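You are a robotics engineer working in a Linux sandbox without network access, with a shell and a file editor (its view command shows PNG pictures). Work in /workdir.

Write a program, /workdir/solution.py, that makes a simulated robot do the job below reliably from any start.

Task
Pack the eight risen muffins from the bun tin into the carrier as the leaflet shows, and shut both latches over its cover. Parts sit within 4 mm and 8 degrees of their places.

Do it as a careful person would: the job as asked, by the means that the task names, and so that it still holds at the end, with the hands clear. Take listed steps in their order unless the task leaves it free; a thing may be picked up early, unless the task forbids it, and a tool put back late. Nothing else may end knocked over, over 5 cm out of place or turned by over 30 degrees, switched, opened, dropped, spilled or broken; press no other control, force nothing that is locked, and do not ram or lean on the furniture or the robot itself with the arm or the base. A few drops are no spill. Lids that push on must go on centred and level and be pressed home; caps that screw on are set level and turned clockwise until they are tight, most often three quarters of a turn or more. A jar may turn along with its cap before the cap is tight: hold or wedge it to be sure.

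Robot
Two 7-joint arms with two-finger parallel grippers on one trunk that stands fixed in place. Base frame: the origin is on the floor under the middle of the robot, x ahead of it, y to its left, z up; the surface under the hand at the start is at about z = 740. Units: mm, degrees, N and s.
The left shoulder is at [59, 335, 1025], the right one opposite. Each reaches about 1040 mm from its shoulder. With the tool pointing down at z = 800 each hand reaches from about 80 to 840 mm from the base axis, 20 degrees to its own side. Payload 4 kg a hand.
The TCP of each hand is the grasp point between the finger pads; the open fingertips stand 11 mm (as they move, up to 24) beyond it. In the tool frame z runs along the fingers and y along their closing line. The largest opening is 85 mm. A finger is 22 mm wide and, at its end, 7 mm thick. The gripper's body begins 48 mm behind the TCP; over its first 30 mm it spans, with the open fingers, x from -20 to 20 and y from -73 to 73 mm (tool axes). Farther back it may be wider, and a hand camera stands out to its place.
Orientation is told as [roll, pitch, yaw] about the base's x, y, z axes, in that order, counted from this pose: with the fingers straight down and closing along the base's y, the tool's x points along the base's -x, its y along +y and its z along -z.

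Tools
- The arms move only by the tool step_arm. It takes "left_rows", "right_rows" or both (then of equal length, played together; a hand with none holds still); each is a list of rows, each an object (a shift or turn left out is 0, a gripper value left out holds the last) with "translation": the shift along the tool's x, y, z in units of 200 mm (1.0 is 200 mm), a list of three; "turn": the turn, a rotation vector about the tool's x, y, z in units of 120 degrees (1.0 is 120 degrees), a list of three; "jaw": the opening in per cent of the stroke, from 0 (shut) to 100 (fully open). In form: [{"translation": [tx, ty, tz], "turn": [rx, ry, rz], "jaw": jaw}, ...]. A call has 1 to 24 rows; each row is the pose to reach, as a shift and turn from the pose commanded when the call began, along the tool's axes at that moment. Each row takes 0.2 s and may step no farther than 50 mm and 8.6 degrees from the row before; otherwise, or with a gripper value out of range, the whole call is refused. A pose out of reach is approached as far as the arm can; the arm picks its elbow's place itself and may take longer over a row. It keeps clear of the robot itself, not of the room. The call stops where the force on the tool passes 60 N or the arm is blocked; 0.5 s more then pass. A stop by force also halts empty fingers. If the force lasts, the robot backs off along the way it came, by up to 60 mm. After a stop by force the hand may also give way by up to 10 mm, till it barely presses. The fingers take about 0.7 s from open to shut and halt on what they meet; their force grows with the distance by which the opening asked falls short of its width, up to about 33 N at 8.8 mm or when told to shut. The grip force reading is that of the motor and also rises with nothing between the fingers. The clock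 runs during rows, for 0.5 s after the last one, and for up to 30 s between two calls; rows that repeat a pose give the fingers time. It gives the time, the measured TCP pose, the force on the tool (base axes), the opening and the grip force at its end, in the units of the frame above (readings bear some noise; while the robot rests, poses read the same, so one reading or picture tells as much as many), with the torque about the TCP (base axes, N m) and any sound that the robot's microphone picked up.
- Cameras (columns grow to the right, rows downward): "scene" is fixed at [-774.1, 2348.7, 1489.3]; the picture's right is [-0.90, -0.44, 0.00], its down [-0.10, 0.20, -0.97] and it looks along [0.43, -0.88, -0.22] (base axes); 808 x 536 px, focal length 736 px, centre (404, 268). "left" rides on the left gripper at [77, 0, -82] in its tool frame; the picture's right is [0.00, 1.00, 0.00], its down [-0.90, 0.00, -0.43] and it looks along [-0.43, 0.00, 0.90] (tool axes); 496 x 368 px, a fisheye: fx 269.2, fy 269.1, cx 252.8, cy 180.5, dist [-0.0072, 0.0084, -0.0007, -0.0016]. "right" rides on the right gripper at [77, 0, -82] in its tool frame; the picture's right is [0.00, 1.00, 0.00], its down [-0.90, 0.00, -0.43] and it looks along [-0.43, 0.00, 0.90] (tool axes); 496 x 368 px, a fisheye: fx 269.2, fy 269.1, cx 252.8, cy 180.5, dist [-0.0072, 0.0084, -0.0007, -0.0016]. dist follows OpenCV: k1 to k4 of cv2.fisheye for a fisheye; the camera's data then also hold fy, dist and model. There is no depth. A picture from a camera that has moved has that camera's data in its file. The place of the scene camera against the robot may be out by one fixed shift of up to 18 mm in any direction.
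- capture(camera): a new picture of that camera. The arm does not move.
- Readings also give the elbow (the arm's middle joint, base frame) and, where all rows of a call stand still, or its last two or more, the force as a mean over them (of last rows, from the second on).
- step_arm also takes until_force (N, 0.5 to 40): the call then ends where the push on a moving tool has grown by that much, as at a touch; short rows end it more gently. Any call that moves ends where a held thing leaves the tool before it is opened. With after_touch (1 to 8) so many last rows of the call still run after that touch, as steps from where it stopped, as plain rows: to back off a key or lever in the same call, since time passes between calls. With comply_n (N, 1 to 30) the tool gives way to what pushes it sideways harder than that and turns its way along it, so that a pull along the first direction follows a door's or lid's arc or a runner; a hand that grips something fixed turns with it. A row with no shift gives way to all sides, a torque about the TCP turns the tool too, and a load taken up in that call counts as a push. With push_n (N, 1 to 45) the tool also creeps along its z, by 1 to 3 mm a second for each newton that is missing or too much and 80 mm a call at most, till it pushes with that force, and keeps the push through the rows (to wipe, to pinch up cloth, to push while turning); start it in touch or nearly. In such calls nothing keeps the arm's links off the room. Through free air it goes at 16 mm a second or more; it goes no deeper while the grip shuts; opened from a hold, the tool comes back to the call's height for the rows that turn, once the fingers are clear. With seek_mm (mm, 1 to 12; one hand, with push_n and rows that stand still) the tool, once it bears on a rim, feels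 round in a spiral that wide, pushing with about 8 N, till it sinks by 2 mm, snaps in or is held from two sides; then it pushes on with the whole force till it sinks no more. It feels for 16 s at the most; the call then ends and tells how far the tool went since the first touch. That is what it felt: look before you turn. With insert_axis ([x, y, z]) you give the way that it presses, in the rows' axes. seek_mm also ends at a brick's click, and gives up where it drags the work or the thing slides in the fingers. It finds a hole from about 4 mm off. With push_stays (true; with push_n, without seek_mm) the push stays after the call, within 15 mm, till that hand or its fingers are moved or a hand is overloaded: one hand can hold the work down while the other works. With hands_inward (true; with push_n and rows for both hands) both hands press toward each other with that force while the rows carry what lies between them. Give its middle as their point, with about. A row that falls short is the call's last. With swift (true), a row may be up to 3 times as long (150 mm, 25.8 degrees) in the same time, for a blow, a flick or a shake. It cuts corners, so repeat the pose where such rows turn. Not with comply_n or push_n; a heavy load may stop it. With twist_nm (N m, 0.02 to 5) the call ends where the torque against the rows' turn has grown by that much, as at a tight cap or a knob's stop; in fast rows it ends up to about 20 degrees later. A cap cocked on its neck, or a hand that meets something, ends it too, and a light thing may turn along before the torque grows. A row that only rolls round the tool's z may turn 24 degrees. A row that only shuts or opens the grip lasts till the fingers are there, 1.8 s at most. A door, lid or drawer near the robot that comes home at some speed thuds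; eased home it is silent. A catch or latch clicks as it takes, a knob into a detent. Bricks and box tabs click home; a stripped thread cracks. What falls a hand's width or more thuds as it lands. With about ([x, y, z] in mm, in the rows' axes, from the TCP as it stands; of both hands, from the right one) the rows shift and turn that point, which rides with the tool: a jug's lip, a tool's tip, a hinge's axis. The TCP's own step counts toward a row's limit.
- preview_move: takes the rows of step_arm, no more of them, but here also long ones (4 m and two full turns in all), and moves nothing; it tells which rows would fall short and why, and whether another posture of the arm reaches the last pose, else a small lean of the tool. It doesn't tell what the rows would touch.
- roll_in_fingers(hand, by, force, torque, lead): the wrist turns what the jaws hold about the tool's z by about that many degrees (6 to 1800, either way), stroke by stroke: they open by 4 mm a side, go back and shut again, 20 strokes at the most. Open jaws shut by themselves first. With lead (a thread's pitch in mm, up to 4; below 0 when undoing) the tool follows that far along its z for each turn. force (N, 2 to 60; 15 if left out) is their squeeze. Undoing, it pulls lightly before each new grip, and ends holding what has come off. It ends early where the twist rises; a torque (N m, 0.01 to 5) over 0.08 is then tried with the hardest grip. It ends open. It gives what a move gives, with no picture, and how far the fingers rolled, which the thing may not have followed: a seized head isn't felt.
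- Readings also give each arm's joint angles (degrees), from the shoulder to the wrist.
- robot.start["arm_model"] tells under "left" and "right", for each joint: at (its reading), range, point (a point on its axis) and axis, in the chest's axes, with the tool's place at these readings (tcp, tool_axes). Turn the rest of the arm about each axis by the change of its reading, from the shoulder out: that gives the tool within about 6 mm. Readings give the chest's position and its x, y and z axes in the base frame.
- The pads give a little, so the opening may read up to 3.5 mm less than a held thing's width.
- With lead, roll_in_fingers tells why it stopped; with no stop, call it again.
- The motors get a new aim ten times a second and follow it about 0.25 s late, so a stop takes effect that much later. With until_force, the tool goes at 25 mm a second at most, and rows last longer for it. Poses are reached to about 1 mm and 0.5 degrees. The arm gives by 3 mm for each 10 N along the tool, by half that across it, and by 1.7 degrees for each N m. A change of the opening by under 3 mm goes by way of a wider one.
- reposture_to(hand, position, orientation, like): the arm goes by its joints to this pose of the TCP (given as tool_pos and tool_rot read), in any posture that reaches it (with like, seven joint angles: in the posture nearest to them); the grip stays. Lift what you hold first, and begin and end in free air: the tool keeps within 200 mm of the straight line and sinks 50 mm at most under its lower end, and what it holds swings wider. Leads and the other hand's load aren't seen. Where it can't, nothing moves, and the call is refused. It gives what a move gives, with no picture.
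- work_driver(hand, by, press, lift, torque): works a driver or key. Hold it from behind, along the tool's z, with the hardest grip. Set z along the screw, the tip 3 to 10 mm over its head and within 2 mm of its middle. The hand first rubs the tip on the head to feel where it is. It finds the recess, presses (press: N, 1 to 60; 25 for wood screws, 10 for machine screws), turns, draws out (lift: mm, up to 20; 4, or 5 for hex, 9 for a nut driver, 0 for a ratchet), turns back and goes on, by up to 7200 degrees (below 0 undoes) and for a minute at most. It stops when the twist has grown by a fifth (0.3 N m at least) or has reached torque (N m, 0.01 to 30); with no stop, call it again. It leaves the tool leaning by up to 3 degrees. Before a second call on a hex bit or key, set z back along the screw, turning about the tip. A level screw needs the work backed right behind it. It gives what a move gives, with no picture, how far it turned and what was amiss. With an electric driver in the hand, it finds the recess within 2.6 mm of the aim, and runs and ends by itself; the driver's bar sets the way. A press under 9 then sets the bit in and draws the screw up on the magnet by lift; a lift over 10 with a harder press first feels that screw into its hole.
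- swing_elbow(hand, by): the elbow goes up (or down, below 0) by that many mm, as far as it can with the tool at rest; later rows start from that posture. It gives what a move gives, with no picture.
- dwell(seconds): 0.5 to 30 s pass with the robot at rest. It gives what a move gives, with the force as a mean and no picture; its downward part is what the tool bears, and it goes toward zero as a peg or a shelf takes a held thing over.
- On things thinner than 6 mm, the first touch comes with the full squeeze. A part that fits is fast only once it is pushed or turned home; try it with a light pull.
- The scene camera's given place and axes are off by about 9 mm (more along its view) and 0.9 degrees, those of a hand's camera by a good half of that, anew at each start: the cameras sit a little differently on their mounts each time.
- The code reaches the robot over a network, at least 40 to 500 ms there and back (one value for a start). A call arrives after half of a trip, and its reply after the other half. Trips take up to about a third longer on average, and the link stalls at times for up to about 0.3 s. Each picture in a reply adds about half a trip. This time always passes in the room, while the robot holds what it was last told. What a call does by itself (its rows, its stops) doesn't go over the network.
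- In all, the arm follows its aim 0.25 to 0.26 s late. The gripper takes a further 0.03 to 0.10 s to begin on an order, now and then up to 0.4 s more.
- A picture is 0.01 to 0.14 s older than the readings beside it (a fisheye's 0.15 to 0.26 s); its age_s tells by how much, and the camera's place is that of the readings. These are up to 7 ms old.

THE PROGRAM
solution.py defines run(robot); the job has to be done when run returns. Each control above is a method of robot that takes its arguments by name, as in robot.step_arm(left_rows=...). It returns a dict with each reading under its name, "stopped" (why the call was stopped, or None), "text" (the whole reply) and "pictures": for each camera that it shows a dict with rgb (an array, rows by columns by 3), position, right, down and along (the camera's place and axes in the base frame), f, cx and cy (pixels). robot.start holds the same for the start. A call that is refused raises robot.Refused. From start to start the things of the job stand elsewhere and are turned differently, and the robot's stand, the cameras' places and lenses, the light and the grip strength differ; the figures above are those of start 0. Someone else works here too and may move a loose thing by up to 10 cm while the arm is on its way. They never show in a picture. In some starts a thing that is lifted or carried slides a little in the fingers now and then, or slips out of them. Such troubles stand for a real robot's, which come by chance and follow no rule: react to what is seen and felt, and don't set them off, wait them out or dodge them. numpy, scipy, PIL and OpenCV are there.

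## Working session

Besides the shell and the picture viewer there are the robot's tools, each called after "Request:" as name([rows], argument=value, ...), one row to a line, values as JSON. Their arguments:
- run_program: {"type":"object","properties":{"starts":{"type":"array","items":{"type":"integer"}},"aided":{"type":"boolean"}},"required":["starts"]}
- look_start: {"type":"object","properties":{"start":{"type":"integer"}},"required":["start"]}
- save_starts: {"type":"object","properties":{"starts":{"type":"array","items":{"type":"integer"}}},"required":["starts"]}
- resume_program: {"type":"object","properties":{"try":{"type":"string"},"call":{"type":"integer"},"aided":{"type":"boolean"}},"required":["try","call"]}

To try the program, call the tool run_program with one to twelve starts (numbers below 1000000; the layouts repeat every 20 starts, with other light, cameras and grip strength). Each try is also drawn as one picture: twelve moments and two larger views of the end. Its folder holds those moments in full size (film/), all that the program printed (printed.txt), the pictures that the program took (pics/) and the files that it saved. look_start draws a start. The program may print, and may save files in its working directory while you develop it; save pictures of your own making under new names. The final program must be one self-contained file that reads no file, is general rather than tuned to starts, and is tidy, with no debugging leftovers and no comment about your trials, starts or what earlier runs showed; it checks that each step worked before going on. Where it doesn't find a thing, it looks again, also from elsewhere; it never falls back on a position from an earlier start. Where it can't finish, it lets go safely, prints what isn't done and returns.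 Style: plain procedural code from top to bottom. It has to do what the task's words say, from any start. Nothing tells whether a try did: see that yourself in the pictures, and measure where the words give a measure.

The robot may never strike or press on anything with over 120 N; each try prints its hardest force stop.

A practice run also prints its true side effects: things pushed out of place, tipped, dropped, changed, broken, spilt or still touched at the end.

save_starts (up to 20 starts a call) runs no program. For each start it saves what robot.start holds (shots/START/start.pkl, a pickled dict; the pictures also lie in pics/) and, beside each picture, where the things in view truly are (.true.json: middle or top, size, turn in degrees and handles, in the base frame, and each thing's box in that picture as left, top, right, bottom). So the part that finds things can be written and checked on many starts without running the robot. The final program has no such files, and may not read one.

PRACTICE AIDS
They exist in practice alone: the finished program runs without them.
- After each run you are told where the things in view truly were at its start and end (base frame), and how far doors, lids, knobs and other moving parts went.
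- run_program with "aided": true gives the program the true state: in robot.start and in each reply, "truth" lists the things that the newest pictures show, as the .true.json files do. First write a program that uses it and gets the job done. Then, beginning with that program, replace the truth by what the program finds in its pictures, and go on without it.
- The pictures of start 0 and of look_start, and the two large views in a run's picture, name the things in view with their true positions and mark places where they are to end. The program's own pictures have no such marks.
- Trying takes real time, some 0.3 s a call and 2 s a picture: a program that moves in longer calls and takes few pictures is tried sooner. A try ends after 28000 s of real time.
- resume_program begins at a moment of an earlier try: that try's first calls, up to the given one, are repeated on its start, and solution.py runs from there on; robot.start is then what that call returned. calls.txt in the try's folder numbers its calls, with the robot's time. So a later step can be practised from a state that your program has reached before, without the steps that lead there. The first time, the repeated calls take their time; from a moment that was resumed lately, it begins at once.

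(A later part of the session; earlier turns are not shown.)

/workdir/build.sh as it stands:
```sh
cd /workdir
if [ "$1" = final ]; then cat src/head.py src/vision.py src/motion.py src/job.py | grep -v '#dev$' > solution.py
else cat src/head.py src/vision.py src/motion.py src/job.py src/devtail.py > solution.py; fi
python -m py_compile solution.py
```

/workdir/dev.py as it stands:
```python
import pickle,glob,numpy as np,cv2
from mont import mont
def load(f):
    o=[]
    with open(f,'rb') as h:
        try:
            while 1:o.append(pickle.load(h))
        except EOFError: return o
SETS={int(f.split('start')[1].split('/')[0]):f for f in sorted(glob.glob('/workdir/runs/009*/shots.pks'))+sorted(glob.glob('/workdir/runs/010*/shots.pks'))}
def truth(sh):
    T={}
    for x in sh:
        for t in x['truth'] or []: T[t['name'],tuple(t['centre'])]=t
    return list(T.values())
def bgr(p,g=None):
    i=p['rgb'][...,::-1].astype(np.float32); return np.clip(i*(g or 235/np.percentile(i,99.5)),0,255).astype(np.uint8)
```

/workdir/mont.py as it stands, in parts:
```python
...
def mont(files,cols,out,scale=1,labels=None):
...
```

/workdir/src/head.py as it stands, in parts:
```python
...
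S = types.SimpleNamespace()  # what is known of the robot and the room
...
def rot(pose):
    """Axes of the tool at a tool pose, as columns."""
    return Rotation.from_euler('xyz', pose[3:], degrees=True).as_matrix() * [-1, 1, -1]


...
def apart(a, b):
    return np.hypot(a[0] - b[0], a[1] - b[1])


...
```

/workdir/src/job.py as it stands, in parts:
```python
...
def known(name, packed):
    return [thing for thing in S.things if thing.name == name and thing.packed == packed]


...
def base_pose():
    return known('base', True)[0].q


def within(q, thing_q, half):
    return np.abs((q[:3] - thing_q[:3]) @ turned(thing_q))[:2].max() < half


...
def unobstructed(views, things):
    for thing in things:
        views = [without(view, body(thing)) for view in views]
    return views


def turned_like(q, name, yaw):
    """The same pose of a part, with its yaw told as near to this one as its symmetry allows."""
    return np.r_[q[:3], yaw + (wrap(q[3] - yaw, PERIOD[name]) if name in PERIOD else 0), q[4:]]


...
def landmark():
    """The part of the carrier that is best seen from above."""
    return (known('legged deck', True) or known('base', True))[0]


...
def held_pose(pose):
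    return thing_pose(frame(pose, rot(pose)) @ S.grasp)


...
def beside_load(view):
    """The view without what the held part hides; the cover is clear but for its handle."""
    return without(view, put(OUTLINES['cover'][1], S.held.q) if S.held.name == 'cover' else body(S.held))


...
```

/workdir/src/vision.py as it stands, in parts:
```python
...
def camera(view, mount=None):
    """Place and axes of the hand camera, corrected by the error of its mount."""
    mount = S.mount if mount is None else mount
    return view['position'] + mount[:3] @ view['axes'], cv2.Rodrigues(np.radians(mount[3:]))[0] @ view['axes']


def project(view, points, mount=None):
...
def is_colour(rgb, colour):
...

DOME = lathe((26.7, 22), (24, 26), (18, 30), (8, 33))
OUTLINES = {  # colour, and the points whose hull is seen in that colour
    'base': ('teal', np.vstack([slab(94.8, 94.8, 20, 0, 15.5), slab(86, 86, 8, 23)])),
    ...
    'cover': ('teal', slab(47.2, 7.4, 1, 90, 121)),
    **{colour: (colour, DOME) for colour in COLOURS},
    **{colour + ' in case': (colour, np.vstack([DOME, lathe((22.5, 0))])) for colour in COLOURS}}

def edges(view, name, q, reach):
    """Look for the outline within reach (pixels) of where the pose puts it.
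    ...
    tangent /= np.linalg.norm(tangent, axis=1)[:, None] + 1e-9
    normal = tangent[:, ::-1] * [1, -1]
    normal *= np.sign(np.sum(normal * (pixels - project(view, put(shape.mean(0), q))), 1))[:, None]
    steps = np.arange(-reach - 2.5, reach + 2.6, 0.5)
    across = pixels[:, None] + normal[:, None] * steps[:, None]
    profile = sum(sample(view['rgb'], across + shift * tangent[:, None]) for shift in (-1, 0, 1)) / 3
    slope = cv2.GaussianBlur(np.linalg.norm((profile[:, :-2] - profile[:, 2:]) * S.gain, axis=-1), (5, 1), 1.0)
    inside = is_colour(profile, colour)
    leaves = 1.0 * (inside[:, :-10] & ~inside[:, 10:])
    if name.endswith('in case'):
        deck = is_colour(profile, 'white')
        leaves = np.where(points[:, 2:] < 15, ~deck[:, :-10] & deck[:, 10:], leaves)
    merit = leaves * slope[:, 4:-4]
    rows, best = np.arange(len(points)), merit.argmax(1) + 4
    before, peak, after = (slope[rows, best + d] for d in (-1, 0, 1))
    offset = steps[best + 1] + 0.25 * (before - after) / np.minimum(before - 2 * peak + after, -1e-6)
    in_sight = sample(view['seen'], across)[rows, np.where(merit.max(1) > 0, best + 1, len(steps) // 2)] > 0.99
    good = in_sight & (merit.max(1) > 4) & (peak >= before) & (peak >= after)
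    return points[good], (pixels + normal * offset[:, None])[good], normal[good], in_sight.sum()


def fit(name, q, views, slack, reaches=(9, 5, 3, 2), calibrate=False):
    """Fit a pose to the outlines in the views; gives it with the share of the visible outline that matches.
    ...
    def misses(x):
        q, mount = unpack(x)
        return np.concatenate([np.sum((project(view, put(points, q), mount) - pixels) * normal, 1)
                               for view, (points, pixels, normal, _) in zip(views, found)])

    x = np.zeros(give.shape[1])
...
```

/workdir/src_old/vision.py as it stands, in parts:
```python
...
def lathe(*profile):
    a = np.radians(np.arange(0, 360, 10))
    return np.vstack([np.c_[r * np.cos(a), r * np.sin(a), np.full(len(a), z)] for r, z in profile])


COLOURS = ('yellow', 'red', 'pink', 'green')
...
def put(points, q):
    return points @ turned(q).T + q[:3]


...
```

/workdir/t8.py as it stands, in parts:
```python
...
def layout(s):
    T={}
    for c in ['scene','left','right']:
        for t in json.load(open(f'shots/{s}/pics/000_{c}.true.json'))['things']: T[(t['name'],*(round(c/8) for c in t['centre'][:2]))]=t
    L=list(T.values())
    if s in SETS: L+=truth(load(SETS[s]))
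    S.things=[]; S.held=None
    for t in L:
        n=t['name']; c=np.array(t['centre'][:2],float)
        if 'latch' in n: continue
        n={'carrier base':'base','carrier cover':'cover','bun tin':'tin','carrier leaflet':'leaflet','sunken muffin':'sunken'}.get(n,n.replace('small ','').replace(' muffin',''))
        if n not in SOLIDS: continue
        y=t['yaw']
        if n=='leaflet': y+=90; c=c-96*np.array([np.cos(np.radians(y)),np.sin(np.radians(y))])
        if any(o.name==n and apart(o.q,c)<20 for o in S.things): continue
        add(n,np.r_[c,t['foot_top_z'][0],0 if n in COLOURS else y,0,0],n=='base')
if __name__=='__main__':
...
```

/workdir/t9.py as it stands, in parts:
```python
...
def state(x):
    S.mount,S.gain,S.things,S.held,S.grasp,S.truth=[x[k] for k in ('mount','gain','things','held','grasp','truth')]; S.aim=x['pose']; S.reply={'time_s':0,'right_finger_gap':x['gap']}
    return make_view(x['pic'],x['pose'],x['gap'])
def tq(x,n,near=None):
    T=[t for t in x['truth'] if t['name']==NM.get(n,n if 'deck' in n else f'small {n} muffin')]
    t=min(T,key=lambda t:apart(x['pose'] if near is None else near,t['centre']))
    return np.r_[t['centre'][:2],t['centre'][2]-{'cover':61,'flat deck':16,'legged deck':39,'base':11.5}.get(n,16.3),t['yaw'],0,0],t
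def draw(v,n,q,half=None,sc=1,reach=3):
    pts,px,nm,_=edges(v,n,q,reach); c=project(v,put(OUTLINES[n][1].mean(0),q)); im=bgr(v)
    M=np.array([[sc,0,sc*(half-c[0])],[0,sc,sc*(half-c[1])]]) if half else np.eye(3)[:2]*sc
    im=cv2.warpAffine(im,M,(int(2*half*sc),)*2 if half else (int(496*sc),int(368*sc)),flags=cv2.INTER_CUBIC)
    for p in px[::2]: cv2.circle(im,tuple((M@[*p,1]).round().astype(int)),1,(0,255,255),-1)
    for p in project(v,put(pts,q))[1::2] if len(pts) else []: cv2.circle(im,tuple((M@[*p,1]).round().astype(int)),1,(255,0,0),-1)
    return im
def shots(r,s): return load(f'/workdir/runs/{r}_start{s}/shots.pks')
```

View /workdir/v/a.png

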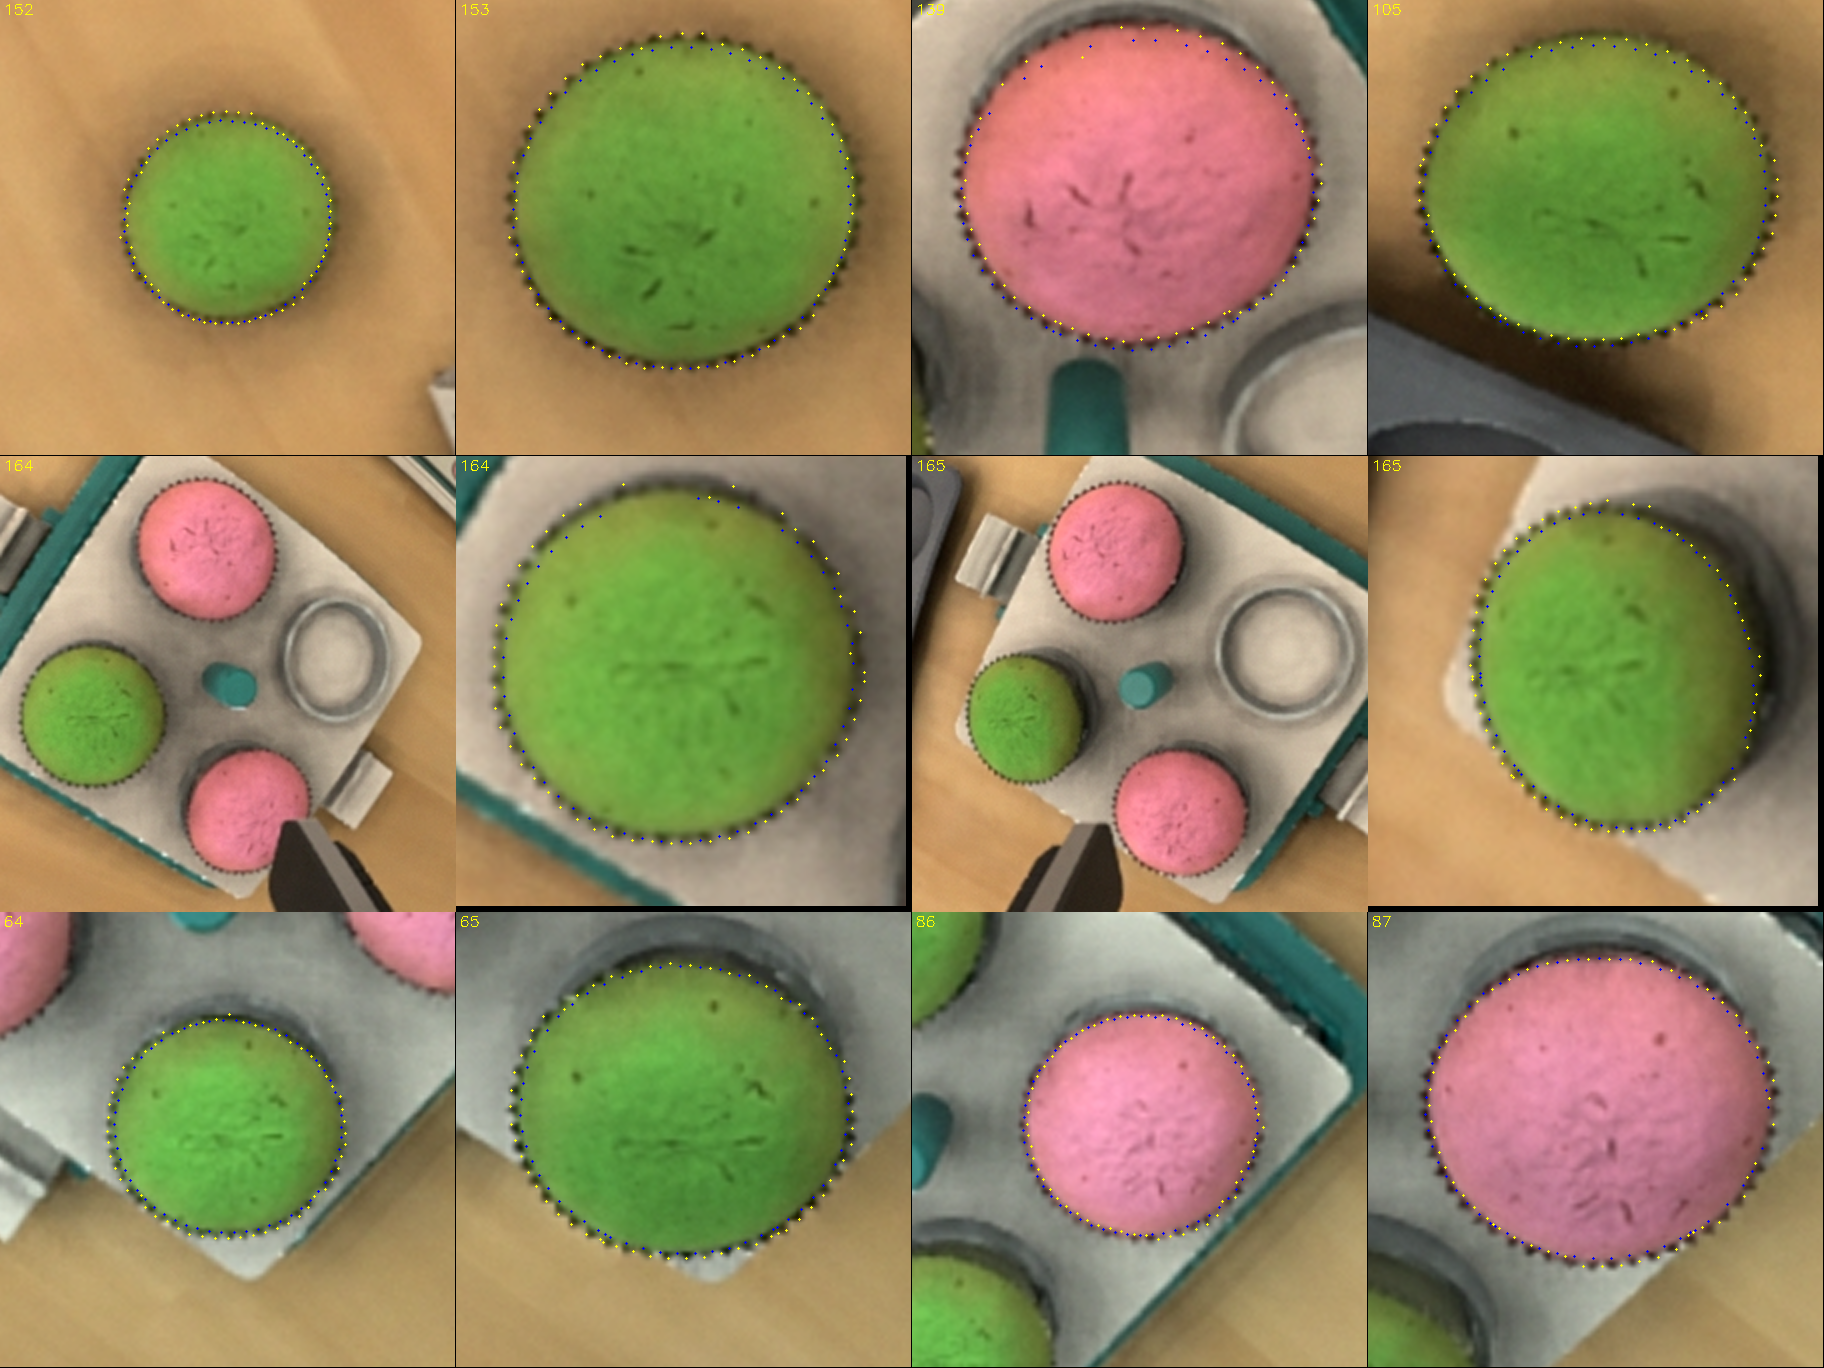

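```bash
cd /workdir; python - <<'E'
exec(open('/workdir/t9.py').read())
ims=[];lab=[]
for s,k0 in ((8,60),(1,108)):
  sh=shots('014',s)
  for k in (k0+1,k0+2,k0+3):
    v=state(sh[k]); q,t=tq(sh[k],'cover'); im=draw(v,'cover',q,None,1.35,5)
    if S.held:
        S.held.q=q; w=unobstructed([beside_load(v)],[t for t in S.things if t.packed and t.name in('pink','green')])[0]
        pts,px,nm,ns=edges(w,'legged deck',landmark().q,3)
        for p in px: cv2.circle(im,tuple((p*1.35).round().astype(int)),1,(0,0,255),-1)
        im[cv2.resize(w['seen'],im.shape[1::-1])<0.5,0]+=25
    ims.append(im); lab.append(k)
mont(ims,3,'v/a.png',1,lab)
E
```

```text
(no output)
```

View /workdir/v/a.png

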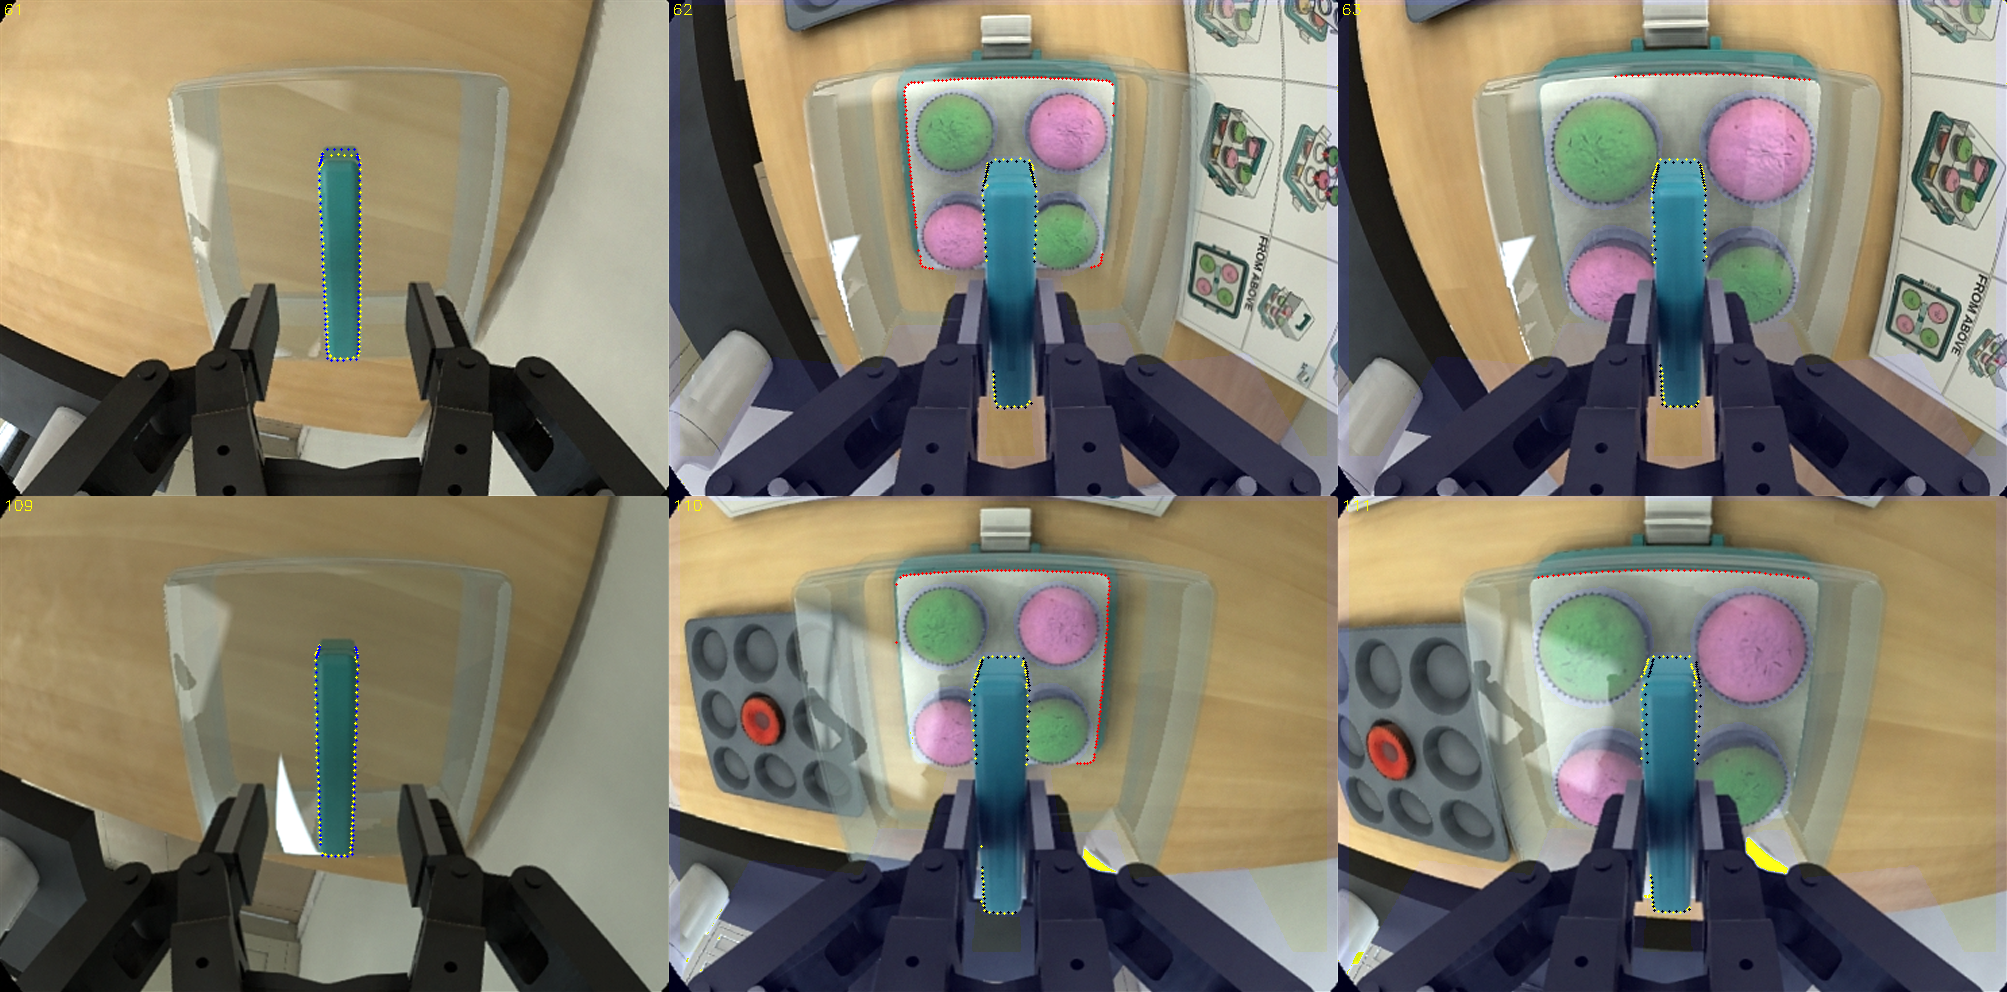

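```bash
cd /workdir; python - <<'E'
s=open('src/vision.py').read()
s=s.replace('''    leaves = 1.0 * (inside[:, :-10] & ~inside[:, 10:])
    if name.endswith('in case'):
        deck = is_colour(profile, 'white')
        leaves = np.where(points[:, 2:] < 15, ~deck[:, :-10] & deck[:, 10:], leaves)
    merit = leaves * slope[:, 4:-4]
''','''    hazy = 0.3 if colour == 'white' else 0.0  # through the cover, what lies beyond a deck looks white too
    merit = inside[:, :-10] * np.where(inside[:, 10:], hazy, 1.0) * slope[:, 4:-4]
''')
s=s.replace('''    **{colour: (colour, DOME) for colour in COLOURS},
    **{colour + ' in case': (colour, np.vstack([DOME, lathe((22.5, 0))])) for colour in COLOURS}}''','''    **{colour: (colour, lathe((26.7, 22), (24, 26), (18, 30), (8, 33))) for colour in COLOURS}}''')
s=s.replace('DOME = lathe((26.7, 22), (24, 26), (18, 30), (8, 33))\n','')
s=s.replace('''        return np.concatenate([np.sum((project(view, put(points, q), mount) - pixels) * normal, 1)
                               for view, (points, pixels, normal, _) in zip(views, found)])
''','''        gaps = [np.sum((project(view, put(points, q), mount) - pixels) * normal, 1)
                for view, (points, pixels, normal, _) in zip(views, found)]
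        if name in COLOURS:  # the fringe of the paper case makes a muffin's size uncertain
            gaps = [gap - gap.sum() / (len(gap) + 3) for gap in gaps]
        return np.concatenate(gaps)
''')
open('src/vision.py','w').write(s)
E
sh build.sh; python - <<'E'
exec(open('/workdir/t9.py').read())
R={}
def add_(k,v): R.setdefault(k,[]).append(v)
for s in (0,1,7,8):
    sh=shots('014',s)
    for k,x in enumerate(sh):
        if k<10: continue
        v=state(x); A=rot(x['pose'])
        T=[t for t in x['truth'] if t['name']=='carrier cover' and apart(t['centre'],x['pose'])<15]
        if T:
            q,t=tq(x,'cover'); q=turned_like(q,'cover',x['pose'][5]+180); pts,px,nm,_=edges(v,'cover',q,6)
            d=np.sum((px-project(v,put(pts,q)))*nm,1)*np.linalg.norm(put(pts,q)-camera(v)[0],axis=1)/269
            f=lambda m:np.median(d[m]) if m.sum() else np.nan
            add_('cover %s %d'%(bool(x['held']),round((x['pose'][2]-q[2])/40)),[f((pts[:,0]>47)&(abs(pts[:,1])<6)),f((pts[:,0]<-47)&(abs(pts[:,1])<6)),f((abs(pts[:,0])<40)&(pts[:,1]>0)),f((abs(pts[:,0])<40)&(pts[:,1]<0))])
        if x['held'] and x['held'].name in COLOURS:
            n=x['held'].name; q,t=tq(x,n)
            if t['tilt']<3:
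                sl=np.zeros((6,3)); sl[:3]=A*[0.01,0.4,4]; f,sup=fit(n,q,[v],sl); add_('held '+n,[*((f-q)[:3]@A),sup])
        if k+1<len(sh) and not x['held'] and abs(x['pose'][4]-12)<0.7 and abs(sh[k+1]['pose'][4]-12)<0.7 and abs(sh[k+1]['pose'][5]-x['pose'][5])<1:
            V=[v,state(sh[k+1])]
            for t in x['truth']:
                if 'small' in t['name'] and within(np.array(t['centre']),base_pose(),80) and t['tilt']<3 and (t['centre'][2]>800 or not known('legged deck',True) and not any(within(d.q,base_pose(),50) for d in known('legged deck',False))):
                    n=t['name'].split()[1]; q=np.r_[t['centre'][:2],746.7 if t['centre'][2]<800 else 796.5,0,0,0]
                    f,sup=fit(n,q+[1,1,0,0,0,0],V,[10,10,10,0,0,0]); add_('inspect '+n,[*((f-q)[:3]@A*[1,1,-1]),sup])
        if x['gap']>67 and x['gap']<73:
            t=min([t for t in x['truth'] if 'small' in t['name']],key=lambda t:apart(t['centre'],x['pose'])); n=t['name'].split()[1]
            q=np.r_[t['centre'][:2],t['foot_top_z'][0],0,0,0]; f,sup=fit(n,q,[state(sh[k-1]),v],[10,10,0,0,0,0]); add_('pick '+n,[*((f-q)[:3]@A),sup])
        if x['held'] and x['held'].name=='cover' and apart(x['pose'],base_pose())<10:
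            S.held.q=held_pose(x['pose']); m=landmark(); w=unobstructed([beside_load(v)],[t for t in S.things if t.packed and t.name in('pink','green')])
            f,sup=fit(m.name,m.q,w,[1,1,0,.5,0,0],(6,4,2)); sup2=[fit(m.name,m.q+d,w,[1,1,0,.5,0,0],(6,4,2))[1] for d in ([20,0,0,0,0,0],[0,20,0,0,0,0],[30,40,0,0,0,0])]
            add_('through %d'%(x['pose'][2]//50),[*(f-m.q)[[0,1,3]],sup,*sup2])
for k in sorted(R): v=np.array(R[k]); print(k,len(v),np.nanmean(v,0).round(2).tolist(),np.nanstd(v,0).round(2).tolist(),np.nanmin(v,0).round(2).tolist() if 'cover' not in k else '')
E
```

```text
cover False 4 14 [-3.38, -0.57, -0.14, 0.22] [0.18, 0.32, 0.46, 0.43] 
cover False 6 14 [-3.46, -0.55, 0.18, 0.2] [0.76, 0.27, 0.37, 0.39] 
cover True 3 144 [0.78, 0.31, 0.14, -0.05] [0.39, 0.47, 0.45, 0.49] 
held green 47 [0.0, 0.03, 0.85, 0.53] [0.0, 0.19, 0.69, 0.11] [-0.0, -0.29, -0.66, 0.28]
held pink 16 [0.0, 0.05, 0.57, 0.59] [0.0, 0.21, 0.88, 0.11] [-0.0, -0.26, -0.89, 0.41]
held red 47 [0.0, 0.12, 1.08, 0.71] [0.0, 0.15, 0.72, 0.08] [0.0, -0.32, -0.17, 0.52]
held yellow 34 [0.0, 0.23, 0.4, 0.59] [0.0, 0.17, 0.81, 0.12] [-0.0, -0.13, -0.9, 0.42]
inspect green 45 [-0.01, -0.28, -0.39, 0.85] [0.37, 0.63, 0.79, 0.05] [-0.57, -1.62, -1.74, 0.76]
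inspect pink 52 [-0.04, 0.05, -1.51, 0.74] [0.73, 0.45, 0.92, 0.1] [-1.81, -1.05, -3.98, 0.56]
inspect red 11 [0.27, -0.31, -0.09, 0.86] [0.73, 0.75, 0.94, 0.04] [-0.72, -1.4, -1.19, 0.81]
inspect yellow 17 [0.46, -0.29, -0.7, 0.92] [0.75, 0.53, 0.87, 0.07] [-0.82, -1.14, -2.25, 0.73]
pick green 14 [0.33, -0.32, 0.05, 0.82] [0.52, 0.43, 0.07, 0.09] [-0.53, -0.99, -0.0, 0.67]
pick pink 7 [0.28, 0.27, 0.01, 0.92] [0.23, 0.44, 0.04, 0.07] [-0.17, -0.45, -0.08, 0.76]
pick red 11 [0.27, -0.01, -0.03, 0.8] [0.69, 0.45, 0.08, 0.09] [-0.92, -0.73, -0.2, 0.65]
pick yellow 10 [0.27, 0.17, 0.01, 0.87] [0.54, 0.41, 0.03, 0.29] [-0.74, -0.26, -0.02, 0.0]
through 18 36 [-0.04, -0.11, 0.04, 0.93, 0.49, 0.49, 0.04] [0.17, 0.2, 0.09, 0.04, 0.09, 0.04, 0.07] [-0.34, -0.71, -0.15, 0.83, 0.38, 0.38, 0.0]
through 19 36 [-0.0, -0.21, 0.19, 0.88, 0.51, 0.38, 0.12] [0.21, 0.21, 0.19, 0.04, 0.1, 0.03, 0.09] [-0.62, -0.56, -0.1, 0.78, 0.37, 0.33, 0.0]
```

```bash
cd /workdir && cat build.sh && wc -l src/*.py && cat src/head.py src/vision.py
```

```text
cd /workdir
if [ "$1" = final ]; then cat src/head.py src/vision.py src/motion.py src/job.py | grep -v '#dev$' > solution.py
else cat src/head.py src/vision.py src/motion.py src/job.py src/devtail.py > solution.py; fi
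python -m py_compile solution.py
   41 src/collect.py
   30 src/devtail.py
   88 src/head.py
  532 src/job.py
  199 src/motion.py
   25 src/rp.py
  237 src/vision.py
 1152 total
"""Pack eight risen muffins into the two-deck carrier, put its cover on and shut both latches.

The right hand does all the work and finds everything with its own camera.
A tool pose is (x, y, z, roll, pitch, yaw). The pose of a thing is the middle of its foot,
its yaw, and its tilts about x and y. Millimetres and degrees throughout.
"""
import itertools
import types

import cv2
import numpy as np
from scipy.optimize import least_squares
from scipy.spatial.transform import Rotation

TABLE = 740.0
UP = np.array([0.0, 0.0, 1.0])
SHOULDER = np.array([59.0, -335.0, 1025.0])
CAMERA = np.array([77.0, 0.0, -82.0])
COLOURS = ('yellow', 'red', 'pink', 'green')
DECKS = {'flat deck': 3.5, 'legged deck': 50.0}  # height of the plate

S = types.SimpleNamespace()  # what is known of the robot and the room


# ---------------------------------------------------------------- geometry

def wrap(angle, period=360.0):
    return (angle + period / 2) % period - period / 2


def raised(pose, dz):
    return pose + [0, 0, dz, 0, 0, 0]


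def rot(pose):
    """Axes of the tool at a tool pose, as columns."""
    return Rotation.from_euler('xyz', pose[3:], degrees=True).as_matrix() * [-1, 1, -1]


def turned(q):
    """Axes of a thing at its pose, as columns."""
    return cv2.Rodrigues(np.radians([q[4], q[5], 0.0]))[0] @ cv2.Rodrigues(np.radians([0.0, 0.0, q[3]]))[0]


def put(points, q):
    return np.asarray(points) @ turned(q).T + q[:3]


def frame(place, axes):
    return np.block([[axes, place[:3, None]], [np.zeros(3), 1]])


def thing_pose(matrix):
    normal = matrix[:3, 2]
    tilt = np.cross(UP, normal) / np.sinc(np.arccos(min(normal[2], 1)) / np.pi)
    level = cv2.Rodrigues(tilt)[0].T @ matrix[:3, :3]
    return np.r_[matrix[:3, 3], np.degrees([np.arctan2(level[1, 0], level[0, 0]), *tilt[:2]])]


def tool_pose(matrix, near):
    """The tool pose of a frame, its yaw counted within half a turn of a nearby pose."""
    angles = Rotation.from_matrix(matrix[:3, :3] * [-1, 1, -1]).as_euler('xyz', degrees=True)
    return np.r_[matrix[:3, 3], near[3:] + wrap(angles - near[3:])]


def around(q, distance):
    return q[0] - distance, q[0] + distance, q[1] - distance, q[1] + distance


def apart(a, b):
    return np.hypot(a[0] - b[0], a[1] - b[1])


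def slab(half_u, half_v, corner, *heights):
    a = np.radians([90 * k + d for k in range(4) for d in (0.01, 22.5, 45, 67.5, 89.99)])
    u = np.sign(np.cos(a)) * (half_u - corner) + corner * np.cos(a)
    v = np.sign(np.sin(a)) * (half_v - corner) + corner * np.sin(a)
    return np.vstack([np.c_[u, v, np.full(len(a), z)] for z in heights])


def lathe(*profile):
    a = np.radians(np.arange(0, 360, 10))
    return np.vstack([np.c_[r * np.cos(a), r * np.sin(a), np.full(len(a), z)] for r, z in profile])


def fingertip(gap):
    """How far the fingertips stand beyond the TCP."""
    return np.interp(gap, [0, 13, 34, 53, 59, 85], [23.9, 24.3, 23.1, 20.3, 19.2, 10.9])


# ---------------------------------------------------------------- camera and colours

def camera(view, mount=None):
    """Place and axes of the hand camera, corrected by the error of its mount."""
    mount = S.mount if mount is None else mount
    return view['position'] + mount[:3] @ view['axes'], cv2.Rodrigues(np.radians(mount[3:]))[0] @ view['axes']


def project(view, points, mount=None):
    centre, axes = camera(view, mount)
    q = (points - centre) @ axes.T
    r = np.hypot(q[..., 0], q[..., 1]) + 1e-9
    t = np.minimum(np.arctan2(r, q[..., 2]), 1.4)
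    s = t * np.polyval([*view['dist'][::-1], 1], t * t) / r
    return np.stack([view['cx'] + view['f'] * s * q[..., 0], view['cy'] + view['fy'] * s * q[..., 1]], -1)


def sample(image, pixels):
    pixels = pixels.astype(np.float32)
    return cv2.remap(image, pixels[..., 0], pixels[..., 1], cv2.INTER_LINEAR)


def without(view, points, grow=3):
    """The view with all that lies behind the hull of these points marked as not seen."""
    points = np.vstack([points, (points[::3, None] + points[::4]).reshape(-1, 3) / 2])
    hull, seen = cv2.convexHull(project(view, points).astype(np.int32)), view['seen'].copy()
    cv2.fillConvexPoly(seen, hull, 0)
    cv2.polylines(seen, [hull], True, 0, 2 * grow)
    return dict(view, seen=seen)


def make_view(picture, pose, gap):
    u, _, vt = np.linalg.svd(np.array([picture['right'], picture['down'], picture['along']]))
    view = dict(picture, axes=u @ vt, position=np.array(picture['position'], float), pose=pose, masks={},
                rgb=picture['rgb'].astype(np.float32), seen=np.zeros(picture['rgb'].shape[:2], np.float32))
    view['seen'][4:-30, 8:-8] = 1
    end = fingertip(gap)
    for side in (-1, 1):
        for xs, ys, zs in (((-12, 12), (gap / 2, gap / 2 + 8), (end - 40, end)),
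                           ((-14, 14), (gap / 2, gap / 2 + 22), (end - 65, end - 37)),
                           ((-20, 20), (15, gap / 4 + 52), (-78, end - 60))):
            box = np.array([[x, side * y, z] for x in xs for y in ys for z in zs])
            view = without(view, pose[:3] + box @ rot(pose).T)
    return view


def balance(views):
    """Gains that bring the wooden table to a fixed colour, whatever the light."""
    pixels = np.concatenate([view['rgb'][20:200:3, 100:400:3].reshape(-1, 3) for view in views]) + 1
    wood = (pixels[:, 0] > 1.3 * pixels[:, 2]) & (pixels[:, 0] > 1.05 * pixels[:, 1]) & (pixels.sum(1) > 80)
    return (np.array([170, 135, 88]) / np.median(pixels[wood], 0)).astype(np.float32)


def is_colour(rgb, colour):
    r, g, b = np.moveaxis(rgb * S.gain + 2, -1, 0)
    warm, cold = np.log(r / g), np.log(b / g)
    if colour == 'teal':
        return (warm < -0.25) & (cold > -0.4) & (cold < 0.15) & (g > 15)
    if colour == 'green':
        return (warm < 0.06) & (cold < -0.55) & (g > 30)
    if colour == 'yellow':
        return (warm > 0.07) & (warm < 0.55) & (cold < -0.8) & (g > 40)
    if colour == 'red':
        return (warm > 0.8) & (cold < 0.1) & (r > 50)
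    if colour == 'pink':
        return (warm > 0.34) & (warm < 0.85) & (cold > -0.1) & (r > 60)
    if colour == 'grey':
        return (warm > -0.4) & (warm < 0.15) & (cold > -0.2) & (g < 130)
    return (np.abs(warm - 0.02) < 0.15) & (cold > -0.27) & (cold < 0.05) & (g > 70)


def mask(view, colour):
    if colour not in view['masks']:
        view['masks'][colour] = np.float32(is_colour(cv2.GaussianBlur(view['rgb'], (3, 3), 0.7), colour))
    return view['masks'][colour]


def share(views, colour, points):
    """How much of what is seen at these points has the colour; None if they are out of sight."""
    pixels = [project(view, points[None]) for view in views]
    seen = [sample(view['seen'], at) for view, at in zip(views, pixels)]
    if np.sum(seen) < len(points) / 2:
        return None
    return np.sum([w * sample(mask(view, colour), at) for view, at, w in zip(views, pixels, seen)]) / np.sum(seen)


# ---------------------------------------------------------------- coarse search by templates

def layers(name, u, v):
    """Template of a thing, seen from above: (colour, height, where it is, where it is not, weight)."""
    if name == 'leaflet':
        v, foot = np.abs(v), (u > 0) & (u < 40)
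        return [('white', 3, foot & (v < 205), (u < 0) & (u > -20) & (v < 205), 0.6),
                ('white', 3, foot & (v < 205) & (v > 150), foot & (v > 222) & (v < 260), 0.4)]
    u, v = np.abs(u), np.abs(v)
    square, r = np.maximum(u, v), np.hypot(u, v)
    if name == 'base':
        return [('teal', 14, (square > 82) & (square < 93) & (r < 122), (square > 99) & (square < 111), 0.75),
                ('white', 15, (u > 106) & (u < 127) & (v < 17), (v > 106) & (v < 127) & (u < 17), 0.25)]
    if name in DECKS:
        return [('white', DECKS[name], (square < 75) & (square > 62), (square > 81) & (square < 92), 0.7),
                ('teal', DECKS[name] + 24, r < 7, (r > 16) & (r < 30), 0.3)]
    if name == 'cover':
        return [('teal', 118, (u < 45) & (v < 6), ((u > 53) | (v > 13)) & (u < 66) & (v < 28), 1.0)]
    if name == 'tin':
        return [('grey', 14, (square > 98) & (square < 111), (square > 120) & (square < 133), 1.0)]
    return [(name, 25, r < 22, (r > 31) & (r < 38), 1.0)]


TEMPLATES = {  # half the width, the size of a cell, the yaws to try
    'leaflet': (270, 5, range(-24, 25, 3)), 'tin': (190, 5, range(0, 90, 3)),
    'base': (160, 3, range(0, 180, 3)), 'cover': (72, 3, range(0, 180, 3)),
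    **dict.fromkeys(DECKS, (132, 3, range(0, 90, 3))), **dict.fromkeys(COLOURS, (39, 3, [0]))}


def chart(views, colour, grid, z):
    """Map of a colour on a level plane: 1 where it is seen, -1 where it is not, 0 where unknown."""
    points = np.dstack([grid, np.full(grid.shape[:2], z)])
    total, weight = np.zeros(grid.shape[:2], np.float32), np.full(grid.shape[:2], 0.003, np.float32)
    for view in views:
        pixels, ray = project(view, points), points - camera(view)[0]
        w = sample(view['seen'], pixels) * np.float32(ray[..., 2] ** 2 / np.sum(ray * ray, -1)) ** 3
        total += w * (2 * sample(mask(view, colour), pixels) - 1)
        weight += w
    return total / weight


def search(name, views, area, foot=TABLE, least=0.64):
    """Poses, best first, at which a thing's template matches in an area (x0, x1, y0, y1)."""
    half, cell, yaws = TEMPLATES[name]
    half //= cell
    xs, ys = (np.arange(a - half * cell, b + (half + 1) * cell, cell) for a, b in (area[:2], area[2:]))
    grid = np.stack(np.meshgrid(xs, ys), -1)
    x, y = np.meshgrid(*[np.arange(-half, half + 1) * cell] * 2)
    charts = [chart(views, colour, grid, foot + z) for colour, z, *_ in layers(name, x, y)]
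    scores = []
    for a in np.radians(yaws):
        parts = layers(name, x * np.cos(a) + y * np.sin(a), y * np.cos(a) - x * np.sin(a))
        kernels = [np.float32(w / 2 * (on / on.sum() - off / off.sum())) for _, _, on, off, w in parts]
        scores.append(sum(cv2.matchTemplate(found, kernel, cv2.TM_CCORR) for found, kernel in zip(charts, kernels)))
    best, turn, grid = np.max(scores, 0), np.argmax(scores, 0), grid[half:-half, half:-half]
    matches = []
    while best.max() > least:
        i = np.unravel_index(best.argmax(), best.shape)
        S.scores.append(best[i])  #dev
        matches.append(np.array([*grid[i], foot, yaws[turn[i]], 0.0, 0.0]))
        best[np.linalg.norm(grid - grid[i], axis=-1) < (45 if name in COLOURS else 140)] = -2
    return matches


def is_sunken(views, q):
    """A sunken muffin has a dark crater where a risen one has its dome."""
    middle, ring = put(lathe((2, 22), (5, 22)), q), put(lathe((19, 23), (21, 23)), q)
    ratios = []
    for view in views:
        pixels = [project(view, points[None]) for points in (middle, ring)]
        if min(sample(view['seen'], at).mean() for at in pixels) > 0.7:
            ratios.append(np.divide(*[np.median(sample(view['rgb'], at).max(-1)) + 1 for at in pixels]))
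    S.ratio = ratios  #dev
    return bool(ratios) and np.median(ratios) < 0.7


# ---------------------------------------------------------------- fine fit of outlines

OUTLINES = {  # colour, and the points whose hull is seen in that colour
    'base': ('teal', np.vstack([slab(94.8, 94.8, 20, 0, 15.5), slab(86, 86, 8, 23)])),
    'flat deck': ('white', slab(77.75, 77.75, 6, 0, 3.5)),
    'legged deck': ('white', slab(77.75, 77.75, 6, 48, 50)),
    'cover': ('teal', slab(47.2, 7.4, 1, 90, 121)),
    **{colour: (colour, lathe((26.7, 22), (24, 26), (18, 30), (8, 33))) for colour in COLOURS}}


def edges(view, name, q, reach):
    """Look for the outline within reach (pixels) of where the pose puts it.

    Gives the points of the shape, the pixels found for them, their normals and how many were in sight."""
    colour, shape = OUTLINES[name]
    rays = put(shape, q) - camera(view)[0]
    plane = np.linalg.svd(rays.mean(0)[None])[2]
    flat = np.float32(1000 * (rays @ plane[1:].T) / (rays @ plane[:1].T))
    hull = cv2.convexHull(flat, returnPoints=False).ravel()
    a, b = shape[hull], shape[np.roll(hull, -1)]
    length = np.linalg.norm(b - a, axis=1) + 1e-9
    ends = np.cumsum(length)
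    at = np.arange(0.5, ends[-1], 3.0 if ends[-1] > 300 else 1.5)
    k = np.searchsorted(ends, at)
    along = (b - a)[k] / length[k, None]
    points = b[k] - along * (ends[k] - at)[:, None]
    pixels = project(view, put(points, q))
    tangent = project(view, put(points + 0.1 * along, q)) - pixels
    tangent /= np.linalg.norm(tangent, axis=1)[:, None] + 1e-9
    normal = tangent[:, ::-1] * [1, -1]
    normal *= np.sign(np.sum(normal * (pixels - project(view, put(shape.mean(0), q))), 1))[:, None]
    steps = np.arange(-reach - 2.5, reach + 2.6, 0.5)
    across = pixels[:, None] + normal[:, None] * steps[:, None]
    profile = sum(sample(view['rgb'], across + shift * tangent[:, None]) for shift in (-1, 0, 1)) / 3
    slope = cv2.GaussianBlur(np.linalg.norm((profile[:, :-2] - profile[:, 2:]) * S.gain, axis=-1), (5, 1), 1.0)
    inside = is_colour(profile, colour)
    hazy = 0.3 if colour == 'white' else 0.0  # through the cover, what lies beyond a deck looks white too
    merit = inside[:, :-10] * np.where(inside[:, 10:], hazy, 1.0) * slope[:, 4:-4]
    rows, best = np.arange(len(points)), merit.argmax(1) + 4
    before, peak, after = (slope[rows, best + d] for d in (-1, 0, 1))
    offset = steps[best + 1] + 0.25 * (before - after) / np.minimum(before - 2 * peak + after, -1e-6)
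    in_sight = sample(view['seen'], across)[rows, np.where(merit.max(1) > 0, best + 1, len(steps) // 2)] > 0.99
    good = in_sight & (merit.max(1) > 4) & (peak >= before) & (peak >= after)
    return points[good], (pixels + normal * offset[:, None])[good], normal[good], in_sight.sum()


def fit(name, q, views, slack, reaches=(9, 5, 3, 2), calibrate=False):
    """Fit a pose to the outlines in the views; gives it with the share of the visible outline that matches.

    Slack tells how freely each of its six values may change. To calibrate, the camera's mount is fitted too."""
    q0, mount0 = np.array(q, float), S.mount
    slack = np.diag(slack) if np.ndim(slack) == 1 else slack
    give = np.r_[slack, 0 * slack][:, slack.any(0)]
    if calibrate:
        give = np.c_[give, np.diag([0, 0, 0, 0, 0, 0, 5, 5, 5, 0.6, 0.6, 0.6])[:, 6:]]

    def unpack(x):
        return np.split(np.r_[q0, mount0] + give @ x, 2)

    def misses(x):
        q, mount = unpack(x)
        gaps = [np.sum((project(view, put(points, q), mount) - pixels) * normal, 1)
                for view, (points, pixels, normal, _) in zip(views, found)]
        if name in COLOURS:  # the fringe of the paper case makes a muffin's size uncertain
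            gaps = [gap - gap.sum() / (len(gap) + 3) for gap in gaps]
        return np.concatenate(gaps)

    x = np.zeros(give.shape[1])
    for reach in reaches:
        found = [edges(view, name, q, reach) for view in views]
        x = least_squares(lambda x: np.r_[reach / 10 * np.arcsinh(misses(x) * 10 / reach), x], x, max_nfev=12).x
        q, S.mount = unpack(x)
    return q, np.sum(np.abs(misses(x)) < 1.0) / max(sum(f[3] for f in found), 30)
```

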